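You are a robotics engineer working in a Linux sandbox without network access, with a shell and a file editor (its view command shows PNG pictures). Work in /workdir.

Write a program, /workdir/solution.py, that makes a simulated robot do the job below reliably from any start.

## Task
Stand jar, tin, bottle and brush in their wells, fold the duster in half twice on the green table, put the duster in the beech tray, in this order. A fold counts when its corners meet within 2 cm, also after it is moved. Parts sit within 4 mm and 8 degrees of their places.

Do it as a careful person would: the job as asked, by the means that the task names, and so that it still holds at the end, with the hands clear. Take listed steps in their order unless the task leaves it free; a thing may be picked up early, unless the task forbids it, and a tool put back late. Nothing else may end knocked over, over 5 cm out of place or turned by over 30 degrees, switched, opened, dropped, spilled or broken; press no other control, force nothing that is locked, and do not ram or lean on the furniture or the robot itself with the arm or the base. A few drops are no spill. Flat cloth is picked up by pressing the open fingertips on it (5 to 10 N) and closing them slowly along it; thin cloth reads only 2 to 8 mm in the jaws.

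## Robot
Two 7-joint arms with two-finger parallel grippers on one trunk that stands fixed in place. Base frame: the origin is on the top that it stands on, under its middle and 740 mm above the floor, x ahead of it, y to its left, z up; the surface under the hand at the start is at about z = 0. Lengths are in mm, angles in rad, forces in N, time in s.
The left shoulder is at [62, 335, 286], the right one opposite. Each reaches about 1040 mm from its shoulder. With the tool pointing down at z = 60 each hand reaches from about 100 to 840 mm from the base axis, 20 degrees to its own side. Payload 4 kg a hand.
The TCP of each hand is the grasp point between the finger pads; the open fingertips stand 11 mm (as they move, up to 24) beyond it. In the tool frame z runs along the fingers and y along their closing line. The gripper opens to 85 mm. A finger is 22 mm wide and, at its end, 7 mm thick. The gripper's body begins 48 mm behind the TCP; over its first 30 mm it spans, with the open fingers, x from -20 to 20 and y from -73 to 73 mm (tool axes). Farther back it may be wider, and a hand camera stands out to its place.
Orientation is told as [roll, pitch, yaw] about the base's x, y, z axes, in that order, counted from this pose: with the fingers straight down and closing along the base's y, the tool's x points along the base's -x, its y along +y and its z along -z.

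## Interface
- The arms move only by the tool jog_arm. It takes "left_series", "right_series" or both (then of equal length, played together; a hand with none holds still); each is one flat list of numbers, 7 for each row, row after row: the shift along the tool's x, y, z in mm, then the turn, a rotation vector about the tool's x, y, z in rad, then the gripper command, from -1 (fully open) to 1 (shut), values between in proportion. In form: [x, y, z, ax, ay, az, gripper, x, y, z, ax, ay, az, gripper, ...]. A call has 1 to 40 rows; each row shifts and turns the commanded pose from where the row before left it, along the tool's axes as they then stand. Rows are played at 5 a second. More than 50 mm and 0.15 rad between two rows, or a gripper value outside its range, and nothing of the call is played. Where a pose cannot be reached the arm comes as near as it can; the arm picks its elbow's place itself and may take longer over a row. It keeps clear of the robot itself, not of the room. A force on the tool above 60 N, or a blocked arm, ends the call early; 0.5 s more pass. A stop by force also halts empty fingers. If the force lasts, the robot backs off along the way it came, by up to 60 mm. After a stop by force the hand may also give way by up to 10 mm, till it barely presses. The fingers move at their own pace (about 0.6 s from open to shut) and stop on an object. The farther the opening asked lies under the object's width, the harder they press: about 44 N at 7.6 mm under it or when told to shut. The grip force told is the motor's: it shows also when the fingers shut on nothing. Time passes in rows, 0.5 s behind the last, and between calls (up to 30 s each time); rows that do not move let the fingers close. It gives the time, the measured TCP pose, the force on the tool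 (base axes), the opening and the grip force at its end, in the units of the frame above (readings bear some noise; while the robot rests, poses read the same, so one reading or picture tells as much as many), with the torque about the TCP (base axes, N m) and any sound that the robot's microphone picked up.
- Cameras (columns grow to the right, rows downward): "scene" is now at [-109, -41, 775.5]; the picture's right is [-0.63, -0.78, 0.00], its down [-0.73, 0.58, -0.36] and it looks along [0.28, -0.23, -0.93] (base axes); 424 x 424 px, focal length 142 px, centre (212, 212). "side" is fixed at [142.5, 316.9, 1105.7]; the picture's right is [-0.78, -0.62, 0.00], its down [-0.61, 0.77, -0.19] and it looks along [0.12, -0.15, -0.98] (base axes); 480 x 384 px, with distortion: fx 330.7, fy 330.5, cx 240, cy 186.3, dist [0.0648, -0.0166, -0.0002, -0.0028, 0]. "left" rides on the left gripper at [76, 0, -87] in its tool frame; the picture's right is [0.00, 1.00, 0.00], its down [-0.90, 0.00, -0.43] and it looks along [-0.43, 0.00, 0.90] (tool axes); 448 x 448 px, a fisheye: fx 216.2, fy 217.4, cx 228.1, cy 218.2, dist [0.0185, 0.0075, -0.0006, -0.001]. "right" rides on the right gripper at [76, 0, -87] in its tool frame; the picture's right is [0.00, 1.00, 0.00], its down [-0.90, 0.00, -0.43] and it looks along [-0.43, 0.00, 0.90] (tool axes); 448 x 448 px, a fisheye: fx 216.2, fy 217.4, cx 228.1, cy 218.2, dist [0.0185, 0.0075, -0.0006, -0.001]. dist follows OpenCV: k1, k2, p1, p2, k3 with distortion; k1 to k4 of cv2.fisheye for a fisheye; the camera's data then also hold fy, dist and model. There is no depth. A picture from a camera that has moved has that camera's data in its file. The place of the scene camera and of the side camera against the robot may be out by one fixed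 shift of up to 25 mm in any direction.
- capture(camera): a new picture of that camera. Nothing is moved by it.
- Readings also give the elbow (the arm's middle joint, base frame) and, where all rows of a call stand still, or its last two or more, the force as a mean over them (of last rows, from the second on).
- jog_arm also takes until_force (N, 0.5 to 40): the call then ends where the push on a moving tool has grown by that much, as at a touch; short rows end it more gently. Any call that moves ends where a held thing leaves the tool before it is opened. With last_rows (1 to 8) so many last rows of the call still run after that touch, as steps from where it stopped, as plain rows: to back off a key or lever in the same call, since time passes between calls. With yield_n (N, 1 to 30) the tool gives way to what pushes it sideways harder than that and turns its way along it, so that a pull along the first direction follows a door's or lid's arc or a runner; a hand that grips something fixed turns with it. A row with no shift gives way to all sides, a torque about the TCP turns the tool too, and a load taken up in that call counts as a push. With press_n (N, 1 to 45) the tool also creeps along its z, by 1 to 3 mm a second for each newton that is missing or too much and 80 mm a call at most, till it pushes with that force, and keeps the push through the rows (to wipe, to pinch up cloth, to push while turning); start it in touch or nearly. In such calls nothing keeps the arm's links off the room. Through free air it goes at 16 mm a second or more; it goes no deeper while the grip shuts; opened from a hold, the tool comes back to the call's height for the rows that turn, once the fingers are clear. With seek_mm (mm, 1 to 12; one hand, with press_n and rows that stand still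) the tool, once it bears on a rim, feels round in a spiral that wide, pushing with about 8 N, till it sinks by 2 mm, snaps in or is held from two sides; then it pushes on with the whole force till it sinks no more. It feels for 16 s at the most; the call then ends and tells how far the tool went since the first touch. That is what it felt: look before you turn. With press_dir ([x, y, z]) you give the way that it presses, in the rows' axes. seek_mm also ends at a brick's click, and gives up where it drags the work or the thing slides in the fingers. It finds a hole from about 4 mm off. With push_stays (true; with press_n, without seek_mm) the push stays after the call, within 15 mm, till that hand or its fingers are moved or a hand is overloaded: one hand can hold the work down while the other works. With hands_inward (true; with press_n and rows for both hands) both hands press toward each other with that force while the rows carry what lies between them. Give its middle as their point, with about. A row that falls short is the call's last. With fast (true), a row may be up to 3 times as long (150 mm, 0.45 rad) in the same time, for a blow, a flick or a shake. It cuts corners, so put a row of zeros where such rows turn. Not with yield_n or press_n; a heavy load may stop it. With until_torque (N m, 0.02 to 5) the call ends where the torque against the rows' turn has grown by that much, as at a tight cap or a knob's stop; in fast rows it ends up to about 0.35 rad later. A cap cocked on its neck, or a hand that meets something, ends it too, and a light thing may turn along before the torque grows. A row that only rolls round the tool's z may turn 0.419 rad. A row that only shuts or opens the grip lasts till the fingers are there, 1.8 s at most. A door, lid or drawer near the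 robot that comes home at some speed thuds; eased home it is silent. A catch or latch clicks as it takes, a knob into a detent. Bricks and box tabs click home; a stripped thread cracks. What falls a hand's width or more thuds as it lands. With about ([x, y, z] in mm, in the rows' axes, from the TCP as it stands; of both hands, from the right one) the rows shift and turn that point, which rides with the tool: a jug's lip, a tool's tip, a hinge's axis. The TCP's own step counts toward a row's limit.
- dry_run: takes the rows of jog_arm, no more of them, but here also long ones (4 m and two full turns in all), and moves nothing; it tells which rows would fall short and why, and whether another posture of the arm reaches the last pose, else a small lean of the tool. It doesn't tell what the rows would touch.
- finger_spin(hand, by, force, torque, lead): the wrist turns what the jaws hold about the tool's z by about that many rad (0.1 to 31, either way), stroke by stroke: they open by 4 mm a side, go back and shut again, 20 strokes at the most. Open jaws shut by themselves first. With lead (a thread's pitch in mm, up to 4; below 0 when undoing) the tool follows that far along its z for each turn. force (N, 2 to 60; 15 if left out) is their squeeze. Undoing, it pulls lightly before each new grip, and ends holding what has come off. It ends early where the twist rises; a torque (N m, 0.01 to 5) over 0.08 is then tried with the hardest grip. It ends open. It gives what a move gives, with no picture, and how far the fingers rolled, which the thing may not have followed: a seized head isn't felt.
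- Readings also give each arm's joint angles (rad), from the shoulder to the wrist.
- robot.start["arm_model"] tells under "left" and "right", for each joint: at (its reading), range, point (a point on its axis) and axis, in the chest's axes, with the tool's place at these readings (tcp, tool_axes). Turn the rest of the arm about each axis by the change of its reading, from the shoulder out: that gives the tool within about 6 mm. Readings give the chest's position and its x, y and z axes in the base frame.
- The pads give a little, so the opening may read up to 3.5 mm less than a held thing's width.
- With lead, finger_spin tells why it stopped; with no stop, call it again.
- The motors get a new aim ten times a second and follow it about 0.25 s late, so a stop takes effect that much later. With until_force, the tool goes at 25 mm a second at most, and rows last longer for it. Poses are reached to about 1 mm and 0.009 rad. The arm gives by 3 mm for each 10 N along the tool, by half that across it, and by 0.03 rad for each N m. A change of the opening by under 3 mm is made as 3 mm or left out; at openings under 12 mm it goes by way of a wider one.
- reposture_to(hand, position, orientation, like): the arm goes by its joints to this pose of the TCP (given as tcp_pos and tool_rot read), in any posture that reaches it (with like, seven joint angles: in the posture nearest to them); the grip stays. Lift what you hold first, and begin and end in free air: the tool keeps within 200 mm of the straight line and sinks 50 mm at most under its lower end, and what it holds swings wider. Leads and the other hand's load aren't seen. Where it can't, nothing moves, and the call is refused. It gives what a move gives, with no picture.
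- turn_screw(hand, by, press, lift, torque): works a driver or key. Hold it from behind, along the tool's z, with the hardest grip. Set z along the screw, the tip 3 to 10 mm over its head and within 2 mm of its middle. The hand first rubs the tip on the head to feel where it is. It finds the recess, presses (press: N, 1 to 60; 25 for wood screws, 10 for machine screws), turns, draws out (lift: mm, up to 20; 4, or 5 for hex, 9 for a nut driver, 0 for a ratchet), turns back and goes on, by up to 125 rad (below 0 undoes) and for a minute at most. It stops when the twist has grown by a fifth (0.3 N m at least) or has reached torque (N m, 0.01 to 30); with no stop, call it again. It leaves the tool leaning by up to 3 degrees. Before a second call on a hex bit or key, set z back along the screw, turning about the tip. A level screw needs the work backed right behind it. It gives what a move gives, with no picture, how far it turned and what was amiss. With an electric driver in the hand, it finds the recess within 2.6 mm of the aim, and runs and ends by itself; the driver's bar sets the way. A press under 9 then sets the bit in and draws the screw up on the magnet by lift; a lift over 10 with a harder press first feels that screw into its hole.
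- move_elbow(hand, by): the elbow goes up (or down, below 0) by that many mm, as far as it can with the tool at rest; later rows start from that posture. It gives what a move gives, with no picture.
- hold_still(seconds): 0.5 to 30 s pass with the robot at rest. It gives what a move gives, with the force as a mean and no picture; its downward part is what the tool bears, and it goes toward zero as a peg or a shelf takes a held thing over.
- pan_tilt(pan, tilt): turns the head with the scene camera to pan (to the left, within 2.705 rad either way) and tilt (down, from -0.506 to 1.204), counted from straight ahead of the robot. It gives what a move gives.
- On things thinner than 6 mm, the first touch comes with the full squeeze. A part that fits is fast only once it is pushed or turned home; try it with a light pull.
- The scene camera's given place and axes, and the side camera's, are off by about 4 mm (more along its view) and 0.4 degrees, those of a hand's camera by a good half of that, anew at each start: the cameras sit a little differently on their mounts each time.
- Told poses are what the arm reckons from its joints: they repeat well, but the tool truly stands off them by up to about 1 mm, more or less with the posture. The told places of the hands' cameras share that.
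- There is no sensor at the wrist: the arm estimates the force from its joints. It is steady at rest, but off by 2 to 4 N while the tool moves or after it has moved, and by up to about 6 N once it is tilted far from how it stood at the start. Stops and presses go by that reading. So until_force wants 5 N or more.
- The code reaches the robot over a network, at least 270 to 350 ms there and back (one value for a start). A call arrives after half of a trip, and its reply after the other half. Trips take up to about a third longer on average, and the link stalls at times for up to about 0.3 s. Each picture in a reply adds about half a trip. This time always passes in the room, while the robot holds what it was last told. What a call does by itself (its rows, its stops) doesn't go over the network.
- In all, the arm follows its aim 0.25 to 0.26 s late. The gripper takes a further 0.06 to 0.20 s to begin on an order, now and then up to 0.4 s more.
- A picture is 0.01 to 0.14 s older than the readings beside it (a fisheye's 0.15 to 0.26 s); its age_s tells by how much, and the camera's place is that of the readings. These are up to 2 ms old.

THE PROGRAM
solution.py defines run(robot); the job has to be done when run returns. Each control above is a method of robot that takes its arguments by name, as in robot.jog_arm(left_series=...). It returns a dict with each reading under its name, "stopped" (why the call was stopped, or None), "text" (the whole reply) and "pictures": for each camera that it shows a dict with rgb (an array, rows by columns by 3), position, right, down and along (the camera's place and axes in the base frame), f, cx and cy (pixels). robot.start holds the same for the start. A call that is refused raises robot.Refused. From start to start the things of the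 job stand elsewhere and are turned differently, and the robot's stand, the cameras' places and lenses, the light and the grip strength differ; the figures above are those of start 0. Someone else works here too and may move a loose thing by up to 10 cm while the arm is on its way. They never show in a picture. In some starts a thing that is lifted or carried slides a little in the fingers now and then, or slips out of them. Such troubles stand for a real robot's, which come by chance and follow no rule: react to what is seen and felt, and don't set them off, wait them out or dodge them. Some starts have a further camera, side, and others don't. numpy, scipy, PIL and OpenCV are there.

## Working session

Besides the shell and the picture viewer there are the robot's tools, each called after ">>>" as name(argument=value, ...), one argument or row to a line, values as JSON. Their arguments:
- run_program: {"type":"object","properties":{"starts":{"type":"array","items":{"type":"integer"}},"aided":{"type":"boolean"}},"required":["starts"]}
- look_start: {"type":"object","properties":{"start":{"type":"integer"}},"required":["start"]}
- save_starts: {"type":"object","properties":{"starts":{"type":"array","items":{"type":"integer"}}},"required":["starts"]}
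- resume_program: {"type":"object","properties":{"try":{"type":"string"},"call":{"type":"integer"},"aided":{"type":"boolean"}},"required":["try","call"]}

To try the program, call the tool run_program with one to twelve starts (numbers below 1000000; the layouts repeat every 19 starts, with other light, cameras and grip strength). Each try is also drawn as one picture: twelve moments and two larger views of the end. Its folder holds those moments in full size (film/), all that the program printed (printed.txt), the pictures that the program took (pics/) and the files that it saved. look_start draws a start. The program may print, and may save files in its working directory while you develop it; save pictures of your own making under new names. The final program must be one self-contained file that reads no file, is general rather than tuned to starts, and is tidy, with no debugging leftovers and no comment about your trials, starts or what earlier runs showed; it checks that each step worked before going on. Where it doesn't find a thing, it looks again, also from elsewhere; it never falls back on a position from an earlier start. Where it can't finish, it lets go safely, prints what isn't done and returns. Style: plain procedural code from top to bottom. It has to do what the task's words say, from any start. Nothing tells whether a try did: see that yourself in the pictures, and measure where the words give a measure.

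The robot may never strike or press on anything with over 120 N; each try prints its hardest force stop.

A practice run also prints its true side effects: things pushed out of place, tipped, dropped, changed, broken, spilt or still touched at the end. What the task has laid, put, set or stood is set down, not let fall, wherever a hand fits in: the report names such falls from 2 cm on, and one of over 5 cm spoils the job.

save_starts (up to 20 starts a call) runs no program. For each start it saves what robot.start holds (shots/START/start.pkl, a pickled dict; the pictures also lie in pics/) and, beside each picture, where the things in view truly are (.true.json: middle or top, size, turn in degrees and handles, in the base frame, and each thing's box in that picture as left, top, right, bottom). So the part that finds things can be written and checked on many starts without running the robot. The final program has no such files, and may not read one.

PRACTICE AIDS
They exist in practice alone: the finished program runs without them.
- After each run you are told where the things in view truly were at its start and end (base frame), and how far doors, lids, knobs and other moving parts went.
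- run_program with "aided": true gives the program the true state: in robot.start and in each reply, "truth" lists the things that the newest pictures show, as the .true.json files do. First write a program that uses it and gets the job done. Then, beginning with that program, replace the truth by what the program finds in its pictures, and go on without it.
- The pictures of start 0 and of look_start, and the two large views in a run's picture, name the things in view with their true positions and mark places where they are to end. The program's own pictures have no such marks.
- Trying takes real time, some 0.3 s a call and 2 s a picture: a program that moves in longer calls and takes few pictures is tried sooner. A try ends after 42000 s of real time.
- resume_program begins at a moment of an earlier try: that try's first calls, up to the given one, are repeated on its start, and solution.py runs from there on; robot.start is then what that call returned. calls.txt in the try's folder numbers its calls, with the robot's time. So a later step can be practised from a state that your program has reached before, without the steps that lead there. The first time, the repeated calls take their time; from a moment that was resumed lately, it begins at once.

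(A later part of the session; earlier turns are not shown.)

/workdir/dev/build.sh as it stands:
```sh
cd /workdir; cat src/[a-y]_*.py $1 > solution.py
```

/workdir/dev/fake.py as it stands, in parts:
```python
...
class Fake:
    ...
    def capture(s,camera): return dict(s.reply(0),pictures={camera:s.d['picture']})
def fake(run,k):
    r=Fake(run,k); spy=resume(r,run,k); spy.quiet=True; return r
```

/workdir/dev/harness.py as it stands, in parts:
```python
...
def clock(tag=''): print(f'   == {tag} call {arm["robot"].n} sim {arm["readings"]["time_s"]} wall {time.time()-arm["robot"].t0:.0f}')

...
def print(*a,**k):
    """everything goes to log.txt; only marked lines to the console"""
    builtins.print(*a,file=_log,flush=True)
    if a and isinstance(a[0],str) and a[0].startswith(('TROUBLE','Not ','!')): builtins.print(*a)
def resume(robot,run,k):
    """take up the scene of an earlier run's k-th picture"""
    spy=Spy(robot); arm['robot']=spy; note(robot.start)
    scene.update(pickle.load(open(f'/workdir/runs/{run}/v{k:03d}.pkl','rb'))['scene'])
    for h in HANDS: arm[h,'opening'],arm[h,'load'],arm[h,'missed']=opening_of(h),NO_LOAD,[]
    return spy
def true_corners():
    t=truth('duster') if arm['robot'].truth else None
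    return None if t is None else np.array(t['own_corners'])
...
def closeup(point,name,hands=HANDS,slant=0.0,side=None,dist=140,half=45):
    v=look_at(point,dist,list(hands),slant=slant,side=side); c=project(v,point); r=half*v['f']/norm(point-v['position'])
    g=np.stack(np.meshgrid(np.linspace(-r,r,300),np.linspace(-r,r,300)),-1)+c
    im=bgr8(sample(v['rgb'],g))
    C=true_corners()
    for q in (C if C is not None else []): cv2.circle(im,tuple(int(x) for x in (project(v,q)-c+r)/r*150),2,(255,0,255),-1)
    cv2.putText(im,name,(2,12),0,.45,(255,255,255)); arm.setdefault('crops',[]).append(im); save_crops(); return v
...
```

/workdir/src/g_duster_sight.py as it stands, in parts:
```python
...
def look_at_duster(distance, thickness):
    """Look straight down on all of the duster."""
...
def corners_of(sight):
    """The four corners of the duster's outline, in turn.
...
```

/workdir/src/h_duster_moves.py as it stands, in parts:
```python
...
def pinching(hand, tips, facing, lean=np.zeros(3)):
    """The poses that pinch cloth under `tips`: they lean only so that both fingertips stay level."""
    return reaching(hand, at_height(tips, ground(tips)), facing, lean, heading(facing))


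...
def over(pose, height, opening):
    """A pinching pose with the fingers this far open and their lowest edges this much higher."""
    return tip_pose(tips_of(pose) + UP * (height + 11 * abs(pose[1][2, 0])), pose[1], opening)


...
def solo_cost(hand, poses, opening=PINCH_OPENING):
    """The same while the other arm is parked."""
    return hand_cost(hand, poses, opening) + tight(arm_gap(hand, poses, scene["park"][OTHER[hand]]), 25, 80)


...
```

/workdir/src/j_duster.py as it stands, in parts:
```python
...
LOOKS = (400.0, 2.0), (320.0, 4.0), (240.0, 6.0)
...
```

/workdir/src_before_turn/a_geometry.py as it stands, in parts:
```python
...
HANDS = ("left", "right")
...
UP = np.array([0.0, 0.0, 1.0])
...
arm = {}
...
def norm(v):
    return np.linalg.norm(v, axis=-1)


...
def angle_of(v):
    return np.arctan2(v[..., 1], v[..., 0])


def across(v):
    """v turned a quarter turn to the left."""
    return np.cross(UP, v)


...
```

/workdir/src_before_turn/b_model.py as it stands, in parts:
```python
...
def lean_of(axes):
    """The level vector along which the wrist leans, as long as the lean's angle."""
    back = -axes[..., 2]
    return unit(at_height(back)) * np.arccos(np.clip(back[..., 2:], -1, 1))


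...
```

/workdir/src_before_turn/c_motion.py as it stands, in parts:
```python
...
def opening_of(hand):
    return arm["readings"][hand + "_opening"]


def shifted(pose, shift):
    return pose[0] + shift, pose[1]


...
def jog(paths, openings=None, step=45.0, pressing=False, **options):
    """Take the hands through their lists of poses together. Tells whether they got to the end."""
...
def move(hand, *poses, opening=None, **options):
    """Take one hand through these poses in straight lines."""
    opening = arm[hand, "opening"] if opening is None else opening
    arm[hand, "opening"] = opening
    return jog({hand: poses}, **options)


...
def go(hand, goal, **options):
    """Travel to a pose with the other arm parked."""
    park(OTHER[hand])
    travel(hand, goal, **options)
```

```bash
cd /workdir; cat > dev/d1.py <<'E'
import json,glob,sys,numpy as np
for d in sorted(glob.glob('/workdir/runs/141_*')):
    print(d[-8:])
    for l in open(d+'/rec.jsonl'):
        x=json.loads(l)
        if x['stage']=='smooth':
            B,A=np.array(x['before']),np.array(x['after'])
            if x['n']==5:
                i=np.argmin(np.linalg.norm(B[:,:2],axis=1)); print('    stroke v',x['v'],'corner',i,B[i],'->',A[i],np.round(x['insets']),x['ok'],'others moved',np.abs(np.delete(A-B,i,0)).max())
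            else: print('    pat v',x['v'],B.tolist(),'->',A.tolist())
        elif x['stage'] in('curled','turned'):
            C=np.array(x['C']); m=x['m']; tip=np.array(m['tip']); o=np.array(m['outward']); i=np.argmin(np.linalg.norm((C-tip)[:,:2],axis=1))
            print('  ',x['stage'],'v',x['v'],'call',x['call'],'t',round(x['t']),'corner',i,'short',round(m['short'],1),'true',round((C[i]-tip)@o),'z',C[i,2],'cross',m['cross'] is not None)
        elif x['stage']=='rises':
            C=np.array(x['C']); m=x['m']; mid=C.mean(0)
            s=''
            for tip,sh,r in zip(m['tips'],m['short'],m['rise']):
                tip=np.array(tip); i=np.argmin(np.linalg.norm((C-tip)[:,:2],axis=1)); o=(tip-mid)*[1,1,0]; o/=np.linalg.norm(o)
                s+=f' c{i}: short {sh:.1f} rise {r:.1f} true {(C[i]-tip)@o:.0f}z{C[i,2]:.0f} |'
            print('   rises',s)
        elif x['stage']==2: print('   quarter v',x['v'],'tray',x['tray'],round(x['m']['gap'],1),round(x['m']['rise'],1),{k:v for k,v in (x['judge'] or {}).items() if k in('short','long','blunt')},np.array(x['C']).astype(int).tolist())
        elif x['stage']==1: print('   half v',x['v'],x['m'] and round(x['m']['error']),np.array(x['C']).astype(int).tolist())
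E
python dev/d1.py | cut -c1-250
```

```text
start100
   curled v 36 call 166 t 534 corner 2 short 12.2 true -10 z 1.0 cross False
    stroke v 37 corner 2 [-10.  -1.   1.] -> [8. 6. 3.] [58. 58. 40. 24. 10.] True others moved 1.0
   turned v 38 call 189 t 603 corner 2 short -3.1 true 1 z 4.0 cross True
    stroke v 40 corner 2 [ 1. -1.  4.] -> [ 2. -0.  2.] [58. 58. 40. 24. 10.] True others moved 0.0
   rises  c2: short -2.9 rise 1.3 true 2z6 | c1: short 0.4 rise -0.4 true -0z1 | c0: short 2.3 rise -6.8 true -1z1 | c3: short 4.9 rise -7.8 true 1z1 |
   half v 49 10 [[549, -223, 3], [296, -34, 1], [299, -25, 8], [546, -220, 5]]
   quarter v 53 tray False 20.2 0.7 {'short': [3.109999895095825, 14.343000411987305], 'long': [8.415, 1.289], 'blunt': 4.888} [[499, -166, 6], [490, -164, 2], [494, -154, 1], [499, -157, 7]]
    pat v 54 [[6.0, -7.0, 6.0], [-2.0, -12.0, 2.0], [-6.0, -2.0, 1.0], [-0.0, -0.0, 7.0]] -> [[6.0, -7.0, 6.0], [-2.0, -12.0, 2.0], [-6.0, -2.0, 1.0], [-0.0, -0.0, 7.0]]
   quarter v 57 tray False 17.7 0.7 {'short': [0, 12.607000350952148], 'long': [9.462, 1.359], 'blunt': 5.072} [[499, -166, 6], [490, -164, 2], [494, -154, 1], [499, -157, 7]]
   curled v 68 call 432 t 1435 corner 1 short 35.3 true -65 z 1.0 cross False
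    stroke v 69 corner 1 [-65.  10.   1.] -> [-21.  20.   1.] [93. 93. 72. 40. 16.] True others moved 65.0
start102
   rises  c0: short -0.6 rise 0.8 true 2z1 | c1: short -0.0 rise 0.2 true 2z1 | c2: short -1.6 rise 0.1 true -1z15 | c3: short 20.0 rise -7.9 true -23z-19 |
   half v 56 8 [[411, -112, 2], [338, -420, 1], [345, -428, 1], [414, -125, 1]]
   quarter v 64 tray False inf 0.0 {} [[296, -417, 1], [297, -404, 1], [266, -389, 1], [278, -409, 2]]
   curled v 70 call 393 t 1366 corner 3 short 9.0 true -14 z 13.0 cross True
   turned v 72 call 411 t 1432 corner 3 short 70.2 true -91 z 1.0 cross False
start104
   curled v 39 call 176 t 533 corner 1 short 11.6 true -22 z 1.0 cross True
    stroke v 41 corner 1 [-22.  -1.   1.] -> [-20.  -1.   1.] [58. 58. 40. 24. 10.] True others moved 0.0
   turned v 42 call 203 t 622 corner 1 short 9.6 true -21 z 12.0 cross True
    stroke v 44 corner 1 [-21.  -1.  12.] -> [-11.  -2.  17.] [58. 58. 40. 24. 10.] True others moved 0.0
   curled v 45 call 228 t 709 corner 3 short 24.0 true -55 z 1.0 cross False
    stroke v 46 corner 3 [-55.  -5.   1.] -> [-15.  -7.   1.] [70. 70. 51. 30. 12.] True others moved 46.0
   curled v 48 call 256 t 786 corner 1 short 10.7 true -20 z 1.0 cross True
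   turned v 50 call 274 t 853 corner 1 short 7.5 true -22 z 14.0 cross True
    stroke v 52 corner 1 [-22.  -3.  14.] -> [-11.  -2.  17.] [58. 58. 40. 24. 10.] True others moved 0.0
   rises  c2: short 2.7 rise -10.9 true 2z1 | c3: short 1.8 rise 0.7 true -3z7 | c0: short 6.3 rise 23.8 true -28z36 | c1: short 13.7 rise 3.0 true -25z18 |
   curled v 69 call 465 t 1534 corner 0 short 6.3 true -27 z 36.0 cross True
    stroke v 71 corner 0 [-27.   8.  36.] -> [-0. -8. 16.] [58. 58. 40. 24. 10.] True others moved 0.0
   turned v 72 call 491 t 1624 corner 0 short 0.9 true -2 z 1.0 cross True
start105
   rises  c0: short 0.2 rise 0.1 true 1z1 | c1: short 3.6 rise -6.1 true -1z3 | c2: short 0.4 rise -2.0 true 0z2 | c3: short 2.2 rise -2.6 true -2z1 |
   half v 38 7 [[382, -5, 2], [380, -6, 4], [386, -317, 11], [401, -316, 9]]
   quarter v 42 tray False 18.2 -0.7 {'short': [3.9079999923706055, 5.84499979019165], 'long': [4.224, 9.015], 'blunt': 11.205} [[385, -25, 5], [383, -25, 7], [370, -17, 1], [371, -46, 1]]
    pat v 43 [[3.0, -1.0, 5.0], [2.0, 0.0, 7.0], [-2.0, 15.0, 1.0], [-21.0, -7.0, 1.0]] -> [[3.0, -1.0, 4.0], [2.0, 0.0, 7.0], [-2.0, 15.0, 1.0], [-21.0, -7.0, 1.0]]
   quarter v 46 tray False 15.5 -0.0 {'short': [1.7589999437332153, 7.000999927520752], 'long': [3.17, 6.107], 'blunt': 10.277} [[385, -25, 4], [383, -25, 7], [370, -17, 1], [371, -46, 1]]
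   quarter v 50 tray True 12.7 0.9 {'short': [3.8540000915527344, 0], 'long': [2.466, 8.573], 'blunt': 9.724} [[335, 641, 10], [337, 644, 12], [341, 633, 5], [336, 649, 5]]
start108
   curled v 68 call 260 t 835 corner 3 short 20.9 true -30 z 2.0 cross False
    stroke v 69 corner 3 [-30.  10.   2.] -> [-34.  11.   1.] [64. 64. 46. 27. 11.] True others moved 1.0
   turned v 70 call 283 t 914 corner 3 short 4.6 true -5 z 1.0 cross True
   rises  c1: short 6.3 rise -6.9 true -7z7 | c2: short -0.4 rise -0.3 true -1z1 | c3: short 4.2 rise -1.5 true -2z3 | c0: short 3.7 rise -4.1 true 3z-5 |
   half v 77 36 [[435, -95, 2], [456, -124, 1], [320, -402, 5], [308, -375, 7]]
   curled v 85 call 428 t 1446 corner 1 short 13.4 true -25 z 1.0 cross True
   turned v 87 call 449 t 1515 corner 1 short 9.7 true -24 z 17.0 cross True
    stroke v 89 corner 1 [-24.  -3.  17.] -> [14. -3. 17.] [58. 58. 40. 24. 10.] True others moved 35.0
start109
   curled v 38 call 212 t 742 corner 3 short 10.4 true -13 z 12.0 cross True
   turned v 40 call 233 t 821 corner 3 short 8.5 true -16 z 20.0 cross True
    stroke v 42 corner 3 [-16.  -2.  20.] -> [-16.  -2.  20.] [58. 58. 40. 24. 10.] False others moved 0.0
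   curled v 49 call 342 t 1210 corner 3 short 23.5 true -22 z 1.0 cross True
   turned v 51 call 363 t 1266 corner 3 short 6.0 true -10 z 16.0 cross True
    stroke v 53 corner 3 [-10.   2.  16.] -> [-1.  3. 10.] [58. 58. 40. 24. 10.] True others moved 0.0
start110
   curled v 34 call 151 t 466 corner 1 short 42.6 true -16 z 1.0 cross False
    stroke v 35 corner 1 [-16.  -2.   1.] -> [-2. -2.  3.] [94. 94. 73. 40. 16.] True others moved 0.0
   turned v 36 call 176 t 540 corner 1 short 3.2 true 0 z 1.0 cross True
   curled v 38 call 196 t 625 corner 3 short 23.8 true -32 z 13.0 cross False
    stroke v 39 corner 3 [-32.   6.  13.] -> [-22.  -6.  10.] [70. 70. 51. 29. 12.] True others moved 0.0
   turned v 40 call 217 t 688 corner 3 short 9.5 true -19 z 1.0 cross True
    stroke v 42 corner 3 [-19.  -1.   1.] -> [-19.  -1.   1.] [58. 58. 40. 24. 10.] True others moved 0.0
   curled v 43 call 241 t 751 corner 3 short 9.2 true -17 z 11.0 cross True
    stroke v 45 corner 3 [-17.   3.  11.] -> [-5.  1. 12.] [58. 58. 40. 24. 10.] True others moved 0.0
   turned v 46 call 265 t 825 corner 3 short 2.8 true 0 z 1.0 cross True
   rises  c2: short 1.3 rise -4.7 true 3z1 | c3: short 1.2 rise 8.0 true -5z12 | c0: short 4.0 rise -11.1 true -2z2 | c1: short 0.4 rise 2.9 true 1z1 |
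   half v 53 7 [[312, -22, 6], [528, 205, 2], [529, 211, 1], [311, -14, 1]]
   quarter v 57 tray False 12.1 3.7 {'short': [3.0360000133514404, 2.1989998817443848], 'long': [4.535, 2.818], 'blunt': 5.961} [[429, -48, 10], [439, -39, 1], [430, -46, 2], [425, -46, 3]]
    pat v 58 [[2.0, -1.0, 10.0], [-5.0, 11.0, 1.0], [-0.0, 1.0, 2.0], [-1.0, -4.0, 3.0]] -> [[2.0, -1.0, 10.0], [-5.0, 10.0, 1.0], [-0.0, 1.0, 2.0], [-1.0, -4.0, 3.0]]
   quarter v 61 tray False 11.8 3.0 {'short': [2.6389999389648438, 3.313999891281128], 'long': [4.017, 2.953], 'blunt': 5.579} [[429, -48, 10], [438, -39, 1], [430, -46, 2], [425, -46, 3]]
   quarter v 65 tray True 10.4 4.1 {'short': [1.996000051498413, 3.578000068664551], 'long': [3.602, -0.284], 'blunt': 4.553} [[637, 199, 14], [640, 204, 5], [636, 199, 6], [631, 202, 7]]
start112
   rises  c3: short 2.0 rise -2.7 true -1z3 | c2: short -3.9 rise 4.5 true -1z15 | c1: short 5.3 rise -11.5 true -4z1 | c0: short 2.4 rise -4.1 true -2z1 |
   half v 48 12 [[387, -308, 6], [387, -296, 7], [379, 9, 6], [387, 6, 1]]
   quarter v 52 tray False 22.0 -1.2 {'short': [17.53499984741211, 0], 'long': [0.906, 11.205], 'blunt': 5.93} [[300, -177, 5], [304, -165, 8], [308, -171, 1], [310, -179, 2]]
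    pat v 53 [[6.0, 11.0, 5.0], [-0.0, 0.0, 8.0], [-3.0, 7.0, 1.0], [-3.0, 15.0, 2.0]] -> [[6.0, 11.0, 5.0], [1.0, -1.0, 8.0], [-3.0, 8.0, 1.0], [-3.0, 16.0, 2.0]]
   quarter v 56 tray False 22.0 -1.2 {'short': [17.26099967956543, 0], 'long': [1.192, 10.939], 'blunt': 7.035} [[300, -177, 5], [303, -164, 8], [308, -172, 1], [310, -180, 2]]
   curled v 61 call 305 t 1005 corner 1 short 7.6 true -7 z 2.0 cross True
   turned v 63 call 325 t 1082 corner 1 short -0.9 true 0 z 8.0 cross True
    stroke v 65 corner 1 [-0. -2.  8.] -> [5. 2. 3.] [58. 58. 40. 24. 10.] True others moved 7.0
   rises  c0: short 2.3 rise -6.1 true -2z1 | c3: short 2.2 rise -3.2 true -1z2 | c2: short -1.1 rise -0.9 true 2z4 | c1: short 4.9 rise -8.2 true -2z1 |
   half v 72 9 [[183, -213, 3], [472, -108, 1], [483, -109, 1], [187, -219, 1]]
start114
   curled v 45 call 186 t 569 corner 1 short 13.0 true -19 z 1.0 cross True
   turned v 47 call 204 t 627 corner 1 short 7.7 true -16 z 12.0 cross True
    stroke v 49 corner 1 [-16.   2.  12.] -> [-6.  2. 13.] [58. 58. 40. 24. 10.] True others moved 0.0
   curled v 50 call 230 t 722 corner 1 short 13.4 true -19 z 1.0 cross True
   turned v 52 call 248 t 780 corner 1 short 9.0 true -16 z 13.0 cross True
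    stroke v 54 corner 1 [-16.  -0.  13.] -> [-6. -0. 14.] [58. 58. 40. 24. 10.] True others moved 0.0
   curled v 57 call 291 t 914 corner 1 short 14.3 true -22 z 1.0 cross True
   turned v 59 call 309 t 971 corner 1 short 9.6 true -21 z 15.0 cross True
    stroke v 61 corner 1 [-21.   2.  15.] -> [-6.  3. 17.] [58. 58. 40. 24. 10.] True others moved 1.0
   curled v 62 call 333 t 1049 corner 1 short 12.6 true -20 z 1.0 cross True
   turned v 64 call 351 t 1107 corner 1 short 7.5 true -19 z 15.0 cross True
    stroke v 66 corner 1 [-19.  -1.  15.] -> [-0. -1. 16.] [58. 58. 40. 24. 10.] True others moved 16.0
   curled v 67 call 375 t 1177 corner 1 short 12.2 true -23 z 1.0 cross True
   turned v 69 call 394 t 1251 corner 1 short 8.1 true -17 z 15.0 cross True
    stroke v 71 corner 1 [-17.  -1.  15.] -> [-5.  0. 17.] [58. 58. 40. 24. 10.] True others moved 1.0
   curled v 72 call 419 t 1324 corner 1 short 11.5 true -23 z 1.0 cross True
   turned v 74 call 438 t 1401 corner 1 short 7.3 true -18 z 15.0 cross True
    stroke v 76 corner 1 [-18.  -0.  15.] -> [-5.  2. 16.] [58. 58. 40. 24. 10.] True others moved 7.0
   curled v 77 call 464 t 1485 corner 1 short 10.3 true -20 z 1.0 cross True
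   turned v 79 call 484 t 1554 corner 1 short 6.6 true -16 z 13.0 cross True
    stroke v 81 corner 1 [-16.   0.  13.] -> [-7.  0. 16.] [58. 58. 40. 24. 10.] True others moved 1.0
start116
   curled v 39 call 185 t 619 corner 3 short 24.7 true -35 z 1.0 cross False
    stroke v 40 corner 3 [-35.  15.   1.] -> [-15.   9.   1.] [71. 71. 52. 30. 12.] True others moved 0.0
   turned v 41 call 208 t 699 corner 3 short 7.6 true -15 z 10.0 cross True
    stroke v 43 corner 3 [-15.   2.  10.] -> [-2.  2. 10.] [58. 58. 40. 24. 10.] True others moved 0.0
   curled v 45 call 253 t 866 corner 1 short 27.5 true -51 z 16.0 cross False
    stroke v 46 corner 1 [-51. -28.  16.] -> [ 41. -14.  16.] [77. 77. 58. 33. 13.] True others moved 74.0
   curled v 48 call 295 t 1021 corner 1 short 7.9 true -24 z 18.0 cross True
    stroke v 50 corner 1 [-24.  -4.  18.] -> [-12.  -2.  21.] [58. 58. 40. 24. 10.] True others moved 0.0
   turned v 51 call 324 t 1130 corner 1 short 13.5 true -26 z 1.0 cross True
   curled v 53 call 342 t 1197 corner 3 short 11.4 true -15 z 1.0 cross True
   turned v 55 call 360 t 1251 corner 3 short 2.5 true -4 z 11.0 cross True
    stroke v 57 corner 3 [-4.  3. 11.] -> [ 5.  1. 12.] [58. 58. 40. 24. 10.] True others moved 9.0
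   rises  c0: short 3.4 rise -11.9 true 1z1 | c1: short 4.4 rise -3.3 true -22z25 | c2: short 1.2 rise -3.8 true -2z4 | c3: short 1.6 rise 0.9 true -2z1 |
   half v 63 25 [[304, -83, 1], [551, -278, 1], [539, -312, 5], [312, -106, 4]]
start117
   rises  c3: short 5.4 rise -4.7 true -5z1 | c2: short 1.4 rise -3.2 true -2z4 | c1: short 0.8 rise -3.6 true 1z1 | c0: short -0.7 rise -3.6 true 2z1 |
   half v 88 10 [[480, -151, 1], [470, -157, 1], [271, 88, 1], [277, 88, 1]]
   quarter v 92 tray False 13.0 -1.2 {'short': [4.435999870300293, 0.6140000224113464], 'long': [4.221, 7.696], 'blunt': 7.775} [[354, 4, 1], [341, 1, 2], [339, 3, 3], [348, 1, 6]]
    pat v 93 [[1.0, -7.0, 1.0], [4.0, 6.0, 2.0], [6.0, 7.0, 3.0], [1.0, -1.0, 6.0]] -> [[1.0, -7.0, 1.0], [3.0, 5.0, 2.0], [6.0, 7.0, 3.0], [1.0, -1.0, 5.0]]
   quarter v 96 tray False 12.1 -2.3 {'short': [3.0510001182556152, 1.2289999723434448], 'long': [4.067, 7.773], 'blunt': 6.321} [[354, 4, 1], [342, 1, 2], [339, 3, 3], [348, 1, 5]]
   quarter v 100 tray True 10.1 -4.7 {'short': [0, 2.183000087738037], 'long': [6.099, 5.3], 'blunt': 6.149} [[282, 770, 5], [277, 763, 6], [275, 763, 7], [281, 761, 9]]
_start99
   curled v 46 call 187 t 554 corner 3 short 32.5 true -39 z 3.0 cross False
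    stroke v 47 corner 3 [-39. -17.   3.] -> [55. -3.  3.] [87. 87. 66. 37. 15.] True others moved 92.0
   curled v 51 call 219 t 632 corner 3 short 37.8 true -40 z 3.0 cross False
    stroke v 52 corner 3 [-40.  -5.   3.] -> [-41.  -4.   3.] [94. 94. 73. 40. 16.] True others moved 0.0
   curled v 65 call 408 t 1325 corner 0 short 41.6 true -69 z 1.0 cross False
    stroke v 66 corner 0 [-69. -42.   1.] -> [-42. -49.   4.] [94. 94. 73. 40. 16.] True others moved 46.0
   curled v 68 call 451 t 1469 corner 1 short 21.7 true -47 z 1.0 cross True
    stroke v 70 corner 1 [-47.   1.   1.] -> [-23.   3.   1.] [65. 65. 47. 28. 12.] True others moved 45.0
   turned v 71 call 478 t 1557 corner 1 short 2.2 true -14 z 27.0 cross True
    stroke v 73 corner 1 [-14.  -2.  27.] -> [-9. -2. 23.] [58. 58. 40. 24. 10.] True others moved 0.0
```

```bash
cd /workdir; cp -r src src_141; cat > dev/x62.py <<'E'
FLAP=17.0
def tip_state(tag,tip,outward,hand):
    capture(hand); C=true_corners(); i=np.argmin(norm((C-tip)[:,:2])); d=C[i]-tip
    print('!',tag,f't{arm["readings"]["time_s"]:.0f} c{i} ({d@outward:.0f},{d@across(outward):.0f},z{C[i,2]:.0f}) open',opening_of(hand),arm['readings'][hand+'_contact_force'],C[:,:2].astype(int).tolist())
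def bend_back(tip,outward,level,stations,width=40.,log=True):
    options=[]
    for hand,spin in itertools.product(HANDS,(-np.pi/2,np.pi/2)):
        take=pinching(hand,tip-outward*FLAP,angle_of(outward)+spin)
        options.append((solo_cost(hand,take)+norm(lean_of(take[1]))**2,hand,take))
    cost,hand,take=min(options,key=lambda o:o[0]); print('! bend',hand,round(cost,2),lean_of(take[1]).round(2))
    go(hand,over(take,level+70,width),opening=width)
    move(hand,over(take,level+20,width),over(take,level,width),over(take,level,width),step=20.)
    openings=[*np.arange(width,0,-7.5),0.,0.,0.]
    jog({hand:[over(take,level,o) for o in openings]},{hand:openings})
    if log: tip_state('gripped',tip,outward,hand)
    path=[shifted(over(take,h,0.),-outward*s) for s,h in stations]
    k=int(np.argmax(np.array(stations)[:,0]))+1
    if log:
        move(hand,*path[:k],step=15.); tip_state('far',tip,outward,hand)
        move(hand,*path[k:],step=15.); tip_state('back',tip,outward,hand)
    else: move(hand,*path,step=15.)
    move(hand,path[-1],path[-1],path[-1],shifted(path[-1],outward*10+UP*15),shifted(path[-1],outward*10+UP*70),opening=width)
    tip_state('released',tip,outward,hand)
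    return hand
def run(robot):
    spy=resume(robot,'141_start114',47); spy.quiet=True
    sight=look_at_duster(*LOOKS[0]); C=true_corners()
    corner=min(corners_of(sight),key=lambda c:norm((c['tip']-C[1])[:2]))
    tip,outward=corner['tip'],corner['outward']
    bend_back(tip,outward,4.5,[(8,22),(25,40),(55,52),(90,42),(55,52),(22,38)])
    closeup(tip-outward*10,'after',slant=.75,side=angle_of(across(outward)))
    clock()
E
sh dev/build.sh "src/z_run.py dev/harness.py dev/x62.py"
cat > /tmp/t3.py <<'E'
exec(open('/workdir/dev/fake.py').read())
run(Fake('141_start114',47))
E
python /tmp/t3.py 2>&1 | tail; sed -n 200,208p runs/141_start114/calls.txt | cut -c1-150
```

```text
! bend left 0.65 [-0.03  0.3   0.  ]
! gripped t644 c1 (-16,2,z12) open 4.0 [0.4, 0.5, 0.9] [[510, 279], [318, 47], [370, -11], [597, 183]]
! far t648 c1 (-16,2,z12) open 4.0 [0.4, 0.5, 0.9] [[510, 279], [318, 47], [370, -11], [597, 183]]
! back t651 c1 (-16,2,z12) open 4.0 [0.4, 0.5, 0.9] [[510, 279], [318, 47], [370, -11], [597, 183]]
! released t654 c1 (-16,2,z12) open 40.0 [0.4, 0.5, 0.9] [[510, 279], [318, 47], [370, -11], [597, 183]]
200 617.5 s jog_arm
201 618.6 s jog_arm
202 624.4 s jog_arm
203 626.6 s jog_arm
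204 626.9 s capture
205 634.4 s jog_arm
206 639.8 s jog_arm
207 640.1 s capture
208 646.0 s jog_arm
```

>>> resume_program(
  try="141_start114",
  call=204,
  aided=true,
)

```text
start 114: the program ran to its end; ended at 664 s after 15 calls; force stops 0; side effects: none; picture: runs/142_start114/film.png
truly, at the start (base frame, mm): oak holder middle [177.0, 73.0, 14.0], turned -39.0 degrees; beeswax jar middle [340.0, -3.0, 27.0], turned 108.0 degrees; polish tin middle [149.0, -131.0, 43.0], turned -45.0 degrees; oil bottle middle [254.0, -228.0, 15.0], turned -135.0 degrees; stubby brush middle [270.0, -52.0, 53.0], turned 97.0 degrees; duster middle [434.0, 460.0, 25.0], its own corners [[389.0, 485.0, 1.0], [495.0, 543.0, 7.0], [527.0, 482.0, 1.0], [379.0, 440.0, 1.0]], 17% lying open; green table top [88.0, 138.0, 0.0], turned 45.0 degrees; beech tray top [647.0, 341.0, 4.0], turned 63.0 degrees; polish board middle [230.0, -117.0, 4.0], turned 45.0 degrees; beech tray middle [647.0, 341.0, 13.0], turned 63.0 degrees
truly, at the end (base frame, mm): oak holder middle [178.0, 74.0, 14.0], turned -40.0 degrees; beeswax jar middle [126.0, 118.0, 35.0], turned 79.0 degrees; polish tin middle [169.0, 82.0, 43.0], turned 5.0 degrees; oil bottle middle [206.0, 52.0, 50.0], turned 11.0 degrees; stubby brush middle [240.0, 23.0, 53.0], turned 116.0 degrees; duster middle [485.0, 84.0, 5.0], its own corners [[510.0, 279.0, 1.0], [304.0, 46.0, 8.0], [370.0, -11.0, 6.0], [597.0, 183.0, 3.0]], 62% lying open; green table top [88.0, 138.0, 0.0], turned 45.0 degrees; beech tray top [647.0, 341.0, 4.0], turned 63.0 degrees; polish board middle [230.0, -117.0, 4.0], turned 45.0 degrees
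! bend left 0.65 [-0.03  0.3   0.  ]
! gripped t648 c1 (-16,4,z12) open 1.3 [1.4, -0.2, -0.2] [[510, 279], [319, 45], [370, -11], [597, 183]]
! far t652 c2 (-65,63,z11) open 1.3 [1.6, -0.3, 1.3] [[510, 279], [409, 54], [373, -10], [597, 183]]
! back t656 c1 (-40,2,z45) open 1.3 [1.3, 0.0, 1.6] [[510, 279], [342, 49], [370, -11], [597, 183]]
! released t658 c1 (-1,1,z8) open 40.3 [0.2, -0.6, -0.8] [[510, 279], [304, 46], [370, -11], [597, 183]]
```

```bash
cd /workdir; python - <<'E'
s=open('dev/x62.py').read()
s=s[:s.index("    bend_back(tip,outward,4.5,[")]+'''    for far in ((110,40),(90,28),(130,40),(110,25)):
        print('!',far)
        bend_back(tip,outward,4.5,[(8,22),(25,40),(55,52),far,(55,52),(22,38)],log=False)
    clock()
'''
open('dev/x62.py','w').write(s)
E
sh dev/build.sh "src/z_run.py dev/harness.py dev/x62.py"
```

```text
(no output)
```

>>> resume_program(
  try="141_start114",
  call=204,
  aided=true,
)

```text
start 114: the program ran to its end; ended at 727 s after 27 calls; force stops 0; side effects: none; picture: runs/143_start114/film.png
truly, at the start (base frame, mm): oak holder middle [177.0, 73.0, 14.0], turned -39.0 degrees; beeswax jar middle [340.0, -3.0, 27.0], turned 108.0 degrees; polish tin middle [149.0, -131.0, 43.0], turned -45.0 degrees; oil bottle middle [254.0, -228.0, 15.0], turned -135.0 degrees; stubby brush middle [270.0, -52.0, 53.0], turned 97.0 degrees; duster middle [434.0, 460.0, 25.0], its own corners [[389.0, 485.0, 1.0], [495.0, 543.0, 7.0], [527.0, 482.0, 1.0], [379.0, 440.0, 1.0]], 17% lying open; green table top [88.0, 138.0, 0.0], turned 45.0 degrees; beech tray top [647.0, 341.0, 4.0], turned 63.0 degrees; polish board middle [230.0, -117.0, 4.0], turned 45.0 degrees; beech tray middle [647.0, 341.0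, 13.0], turned 63.0 degrees
truly, at the end (base frame, mm): oak holder middle [178.0, 74.0, 14.0], turned -40.0 degrees; beeswax jar middle [126.0, 118.0, 35.0], turned 79.0 degrees; polish tin middle [169.0, 82.0, 43.0], turned 5.0 degrees; oil bottle middle [206.0, 52.0, 50.0], turned 11.0 degrees; stubby brush middle [240.0, 23.0, 53.0], turned 116.0 degrees; duster middle [485.0, 84.0, 5.0], its own corners [[510.0, 279.0, 1.0], [310.0, 48.0, 1.0], [373.0, -11.0, 9.0], [597.0, 183.0, 3.0]], 63% lying open; green table top [88.0, 138.0, 0.0], turned 45.0 degrees; beech tray top [647.0, 341.0, 4.0], turned 63.0 degrees; polish board middle [230.0, -117.0, 4.0], turned 45.0 degrees; beech tray middle [647.0, 341.0, 13.0], turned 63.0 degrees
! (110, 40)
! bend left 0.65 [-0.03  0.3   0.  ]
! released t659 c1 (-1,0,z8) open 40.3 [-0.1, -1.3, 0.2] [[510, 279], [303, 47], [372, -11], [597, 183]]
! (90, 28)
! bend left 0.65 [-0.03  0.3   0.  ]
! released t682 c1 (1,1,z7) open 40.3 [1.8, -1.4, 0.1] [[510, 279], [301, 46], [372, -11], [597, 183]]
! (130, 40)
! bend left 0.65 [-0.03  0.3   0.  ]
! released t712 c1 (-4,1,z1) open 40.3 [0.4, -0.6, 1.8] [[510, 279], [306, 46], [373, -12], [597, 183]]
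! (110, 25)
! bend left 0.65 [-0.03  0.3   0.  ]
! released t726 c1 (-8,-0,z1) open 39.6 [0.5, -0.9, 2.5] [[510, 279], [310, 48], [373, -11], [597, 183]]
```

```bash
cd /workdir; cat > dev/d2.py <<'E'
import json,glob,re,numpy as np
for d in sorted(glob.glob('/workdir/runs/141_*')):
    L=open(d+'/log.txt').read().split('\n')
    groups=[]; cur=[]
    for l in L:
        if l.startswith('rise'): cur.append([float(x) for x in re.findall(r'-?\d+\.\d*',l)])
        elif l.startswith(('sight','pair','turn','smooth')):
            if len(cur)>=3: groups.append(cur)
            cur=[]
    R=[x for x in map(json.loads,open(d+'/rec.jsonl')) if x['stage']=='rises']
    for x,g in zip(R,groups):
        C=np.array(x['C']); mid=C.mean(0); out={}
        for tip,r in zip(x['m']['tips'],g):
            tip=np.array(tip); i=np.argmin(np.linalg.norm((C-tip)[:,:2],axis=1)); o=(tip-mid)*[1,1,0]; o/=np.linalg.norm(o)
            out[i]=f'c{i} far {r[0]:.1f} close {r[1]:.1f} sl {r[3]:.2f} true {(C[i]-tip)@o:.0f}z{C[i,2]:.0f}'
        print(d[-3:],len(g),' | '.join(out[i] for i in (0,2,1,3) if i in out))
E
python dev/d2.py; grep -n "def look_at" -A42 src/d_vision.py src/e_survey.py | head -80; grep -v "^line\|^edge" runs/141_start100/log.txt | grep -n -B12 -A8 "cannot reach" | cut -c1-250
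```

```text
100 4 c0 far 30.2 close 32.9 sl 0.21 true -1z1 | c2 far 35.4 close 34.8 sl 0.07 true 2z6 | c1 far 32.1 close 32.3 sl 0.13 true -0z1 | c3 far 27.6 close 31.9 sl 0.05 true 1z1
102 4 c0 far 33.1 close 32.7 sl 0.07 true 2z1 | c2 far 34.1 close 34.0 sl 0.06 true -1z15 | c1 far 32.5 close 32.4 sl 0.41 true 2z1 | c3 far 12.5 close 15.9 sl 0.11 true -23z-19
104 4 c0 far 26.2 close 15.9 sl 0.12 true -28z36 | c2 far 29.8 close 34.2 sl 0.14 true 2z1 | c1 far 18.8 close 17.2 sl 0.01 true -25z18 | c3 far 30.7 close 30.4 sl 0.23 true -3z7
105 4 c0 far 32.3 close 32.3 sl 0.12 true 1z1 | c2 far 32.1 close 32.9 sl 0.14 true 0z2 | c1 far 28.9 close 31.6 sl 0.13 true -1z3 | c3 far 30.3 close 31.6 sl 0.02 true -2z1
108 4 c0 far 28.8 close 30.7 sl 0.06 true 3z-5 | c2 far 32.9 close 33.0 sl 0.08 true -1z1 | c1 far 26.2 close 29.2 sl 0.14 true -7z7 | c3 far 28.3 close 28.9 sl 0.12 true -2z3
110 4 c0 far 28.5 close 33.4 sl 0.15 true -2z2 | c2 far 31.2 close 33.0 sl 0.15 true 3z1 | c1 far 32.1 close 30.5 sl 0.06 true 1z1 | c3 far 31.3 close 28.1 sl 0.13 true -5z12
112 4 c0 far 30.1 close 32.0 sl 0.04 true -2z1 | c2 far 36.4 close 34.2 sl 0.09 true -1z15 | c1 far 27.2 close 32.0 sl 0.15 true -4z1 | c3 far 30.5 close 31.7 sl 0.04 true -1z3
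112 4 c0 far 30.2 close 33.2 sl 0.10 true -2z1 | c2 far 33.6 close 34.0 sl 0.04 true 2z4 | c1 far 27.6 close 32.0 sl 0.03 true -2z1 | c3 far 30.3 close 31.8 sl 0.04 true -1z2
116 4 c0 far 29.1 close 35.2 sl 0.09 true 1z1 | c2 far 31.3 close 33.1 sl 0.02 true -2z4 | c1 far 28.1 close 29.4 sl 0.69 true -22z25 | c3 far 30.9 close 30.5 sl 0.06 true -2z1
117 4 c0 far 33.2 close 34.9 sl 0.04 true 2z1 | c2 far 31.1 close 32.7 sl 0.09 true -2z4 | c1 far 31.7 close 33.2 sl 0.11 true 1z1 | c3 far 27.1 close 29.6 sl 0.06 true -5z1
src/d_vision.py:103:def look_at(target, distance, hands=HANDS, slant=0.0, side=None, spin=None):
src/d_vision.py-104-    """Take a picture with a hand's camera this far from the target.
src/d_vision.py-105-
src/d_vision.py-106-    As nearly as the arm can, it looks down at this slant, from this side, with the hand spun this far.
src/d_vision.py-107-    """
src/d_vision.py-108-    facings, leans, sides = (a.ravel() for a in np.meshgrid(np.arange(20) * np.pi / 10, [0.0, 0.1, 0.2, 0.35, 0.55, 0.75],
src/d_vision.py-109-                                                            np.arange(12) * np.pi / 6))
src/d_vision.py-110-    best = None
src/d_vision.py-111-    for hand in hands:
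src/d_vision.py-112-        bearing = angle_of(target - SHOULDER[hand])
src/d_vision.py-113-        axes = tool_axes(bearing + facings, leans[:, None] * heading(bearing + sides))
src/d_vision.py-114-        poses = target - axes[..., 2] * distance - axes @ CAMERA_AT, axes
src/d_vision.py-115-        points, spins = in_base(poses, np.concatenate([hand_hull(85), arm[hand, "load"]])), wrap(facings)
src/d_vision.py-116-        costs = (3 * pose_cost(hand, poses) + np.abs(leans - slant)
src/d_vision.py-117-                 + tight(np.minimum(things_gap(points), points[..., 2].min(-1)), 15, 30)
src/d_vision.py-118-                 + 0.03 * np.abs(spins - to_polar(hand, pose_of(hand))[5]) + norm(poses[0] - pose_of(hand)[0]) / 5000
src/d_vision.py-119-                 + (0.1 * spins ** 2 if spin is None else 0.5 * np.abs(spins - spin))
src/d_vision.py-120-                 + (0 if side is None else 0.2 * np.abs(wrap(bearing + sides - side))))
src/d_vision.py-121-        index = np.argmin(costs)
src/d_vision.py-122-        if best is None or costs[index] < best[0]:
src/d_vision.py-123-            best = costs[index], hand, (poses[0][index], axes[index])
src/d_vision.py-124-    cost, hand, pose = best
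src/d_vision.py-125-    if cost > 4:
src/d_vision.py-126-        raise Trouble("no camera can be brought there")
src/d_vision.py-127-    go(hand, pose, opening=None if len(arm[hand, "load"]) else 85.0)
src/d_vision.py-128-    return capture(hand)
src/d_vision.py-129-
src/d_vision.py-130-
src/d_vision.py-131-def grid(middle, half, step, z=0.0):
src/d_vision.py-132-    """Points of a level square; the first index runs along x, the second along y."""
src/d_vision.py-133-    steps = np.arange(-half, half + step / 2, step)
src/d_vision.py-134-    return at_height(np.stack(np.meshgrid(middle[0] + steps, middle[1] + steps, indexing="ij"), -1), z)
src/d_vision.py-135-
src/d_vision.py-136-
src/d_vision.py-137-def seen_from_above(views, points, *colours, spread=0):
src/d_vision.py-138-    """How surely these points show each colour, as a mean over the views that see them; 0 where none does."""
src/d_vision.py-139-    total, weights = 0.0, 0.0
src/d_vision.py-140-    for view in views:
src/d_vision.py-141-        pixels, way = project(view, points), points - view["position"]
src/d_vision.py-142-        weight = sample(view["free"], pixels) * (view["f"] * unit(way)[..., 2] / norm(way)) ** 4
src/d_vision.py-143-        images = [ndimage.maximum_filter(view[colour], 1 + 2 * spread) for colour in colours]
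src/d_vision.py-144-        total, weights = total + np.array([sample(image, pixels) for image in images]) * weight, weights + weight
src/d_vision.py-145-    return total / (weights + 1e-6)
135-pair 1.38 330 [[452.0, -46.0, 0.0], [426.0, -293.0, 0.0]] -> [[211.0, -118.0, 11.0], [269.0, -442.0, 11.0]] [-0.98 -0.17  0.  ]
136-pressed {'left': -1.0, 'right': -1.0} [7.7, 8.5]
137-lifted [2.5, 2.5]
138-taut 293 stopped in row 1 (right hand): the force on the tool changed by as much as was asked; the commanded pose now lies on the row's line, as far along as the tool got [([-0.4, 0.5, 0.6], 2.5), ([-0.2, 3.2, 0.3], 1.9)]
139-sight v061 t=1134 area 0.25 whole True [(1.02, [205.0, -229.0]), (0.9, [290.0, -433.0])]
140-   true [[292.0, -258.0, 1.0], [309.0, -459.0, 4.0], [261.0, -435.0, 4.0], [191.0, -251.0, 4.0]] 0.25 gaps [202, 180, 54, 101, 239, 197]
141-pair 1.45 330 [[210.0, -168.0, 0.0], [257.0, -422.0, 0.0]] -> [[211.0, -118.0, 11.0], [269.0, -442.0, 11.0]] [-0.98 -0.17  0.  ]
142-   [353] move_elbow t=1140.5 ['right hand out of reach, approached as far as the arm can: row 1']
143-   [354] move_elbow t=1141.6 ['right hand out of reach, approached as far as the arm can: row 1']
144-   [357] jog_arm t=1151.6 ['right hand out of reach, approached as far as the arm can: row 1 (row 1: joint 1 at its end (1 is at the shoulder); short by 10.0 mm and 0.0 rad)']
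145-   [358] jog_arm t=1154.4 ['right hand out of reach, approached as far as the arm can: row 1 (row 1: joint 1 at its end (1 is at the shoulder); short by 30.0 mm and 0.0 rad)']
146-   [360] jog_arm t=1157.7 ['right hand out of reach, approached as far as the arm can: row 1 (row 1: joint 1 at its end (1 is at the shoulder); short by 28.0 mm and 0.017 rad)']
147:Looking again: the right hand cannot reach the duster there.
148-sight v062 t=1175 area 0.26 whole True [(1.02, [205.0, -221.0]), (0.96, [290.0, -433.0])]
149-   true [[291.0, -258.0, 1.0], [309.0, -459.0, 4.0], [261.0, -435.0, 4.0], [188.0, -243.0, 11.0]] 0.25 gaps [202, 180, 54, 105, 248, 206]
150-hang right -0.24 [ 270. -344.    0.] -> [[420.0, -456.0, 448.0], [420.0, -20.0, 11.0]]
151-pressed {'right': -1.0} [14.4]
152-lifted [3.1]
153-sight v064 t=1225 area 0.33 whole True [(1.02, [487.0, -59.0]), (0.89, [328.0, -100.0])]
154-   true [[347.0, -133.0, 35.0], [520.0, -71.0, 4.0], [502.0, -133.0, 1.0], [375.0, -259.0, 7.0]] 0.32 gaps [186, 159, 65, 132, 237, 179]
155-pair 2.25 330 [[469.0, -20.0, 0.0], [377.0, -200.0, 0.0]] -> [[482.0, -11.0, 11.0], [158.0, -69.0, 11.0]] [-0.17  0.98  0.  ]
```

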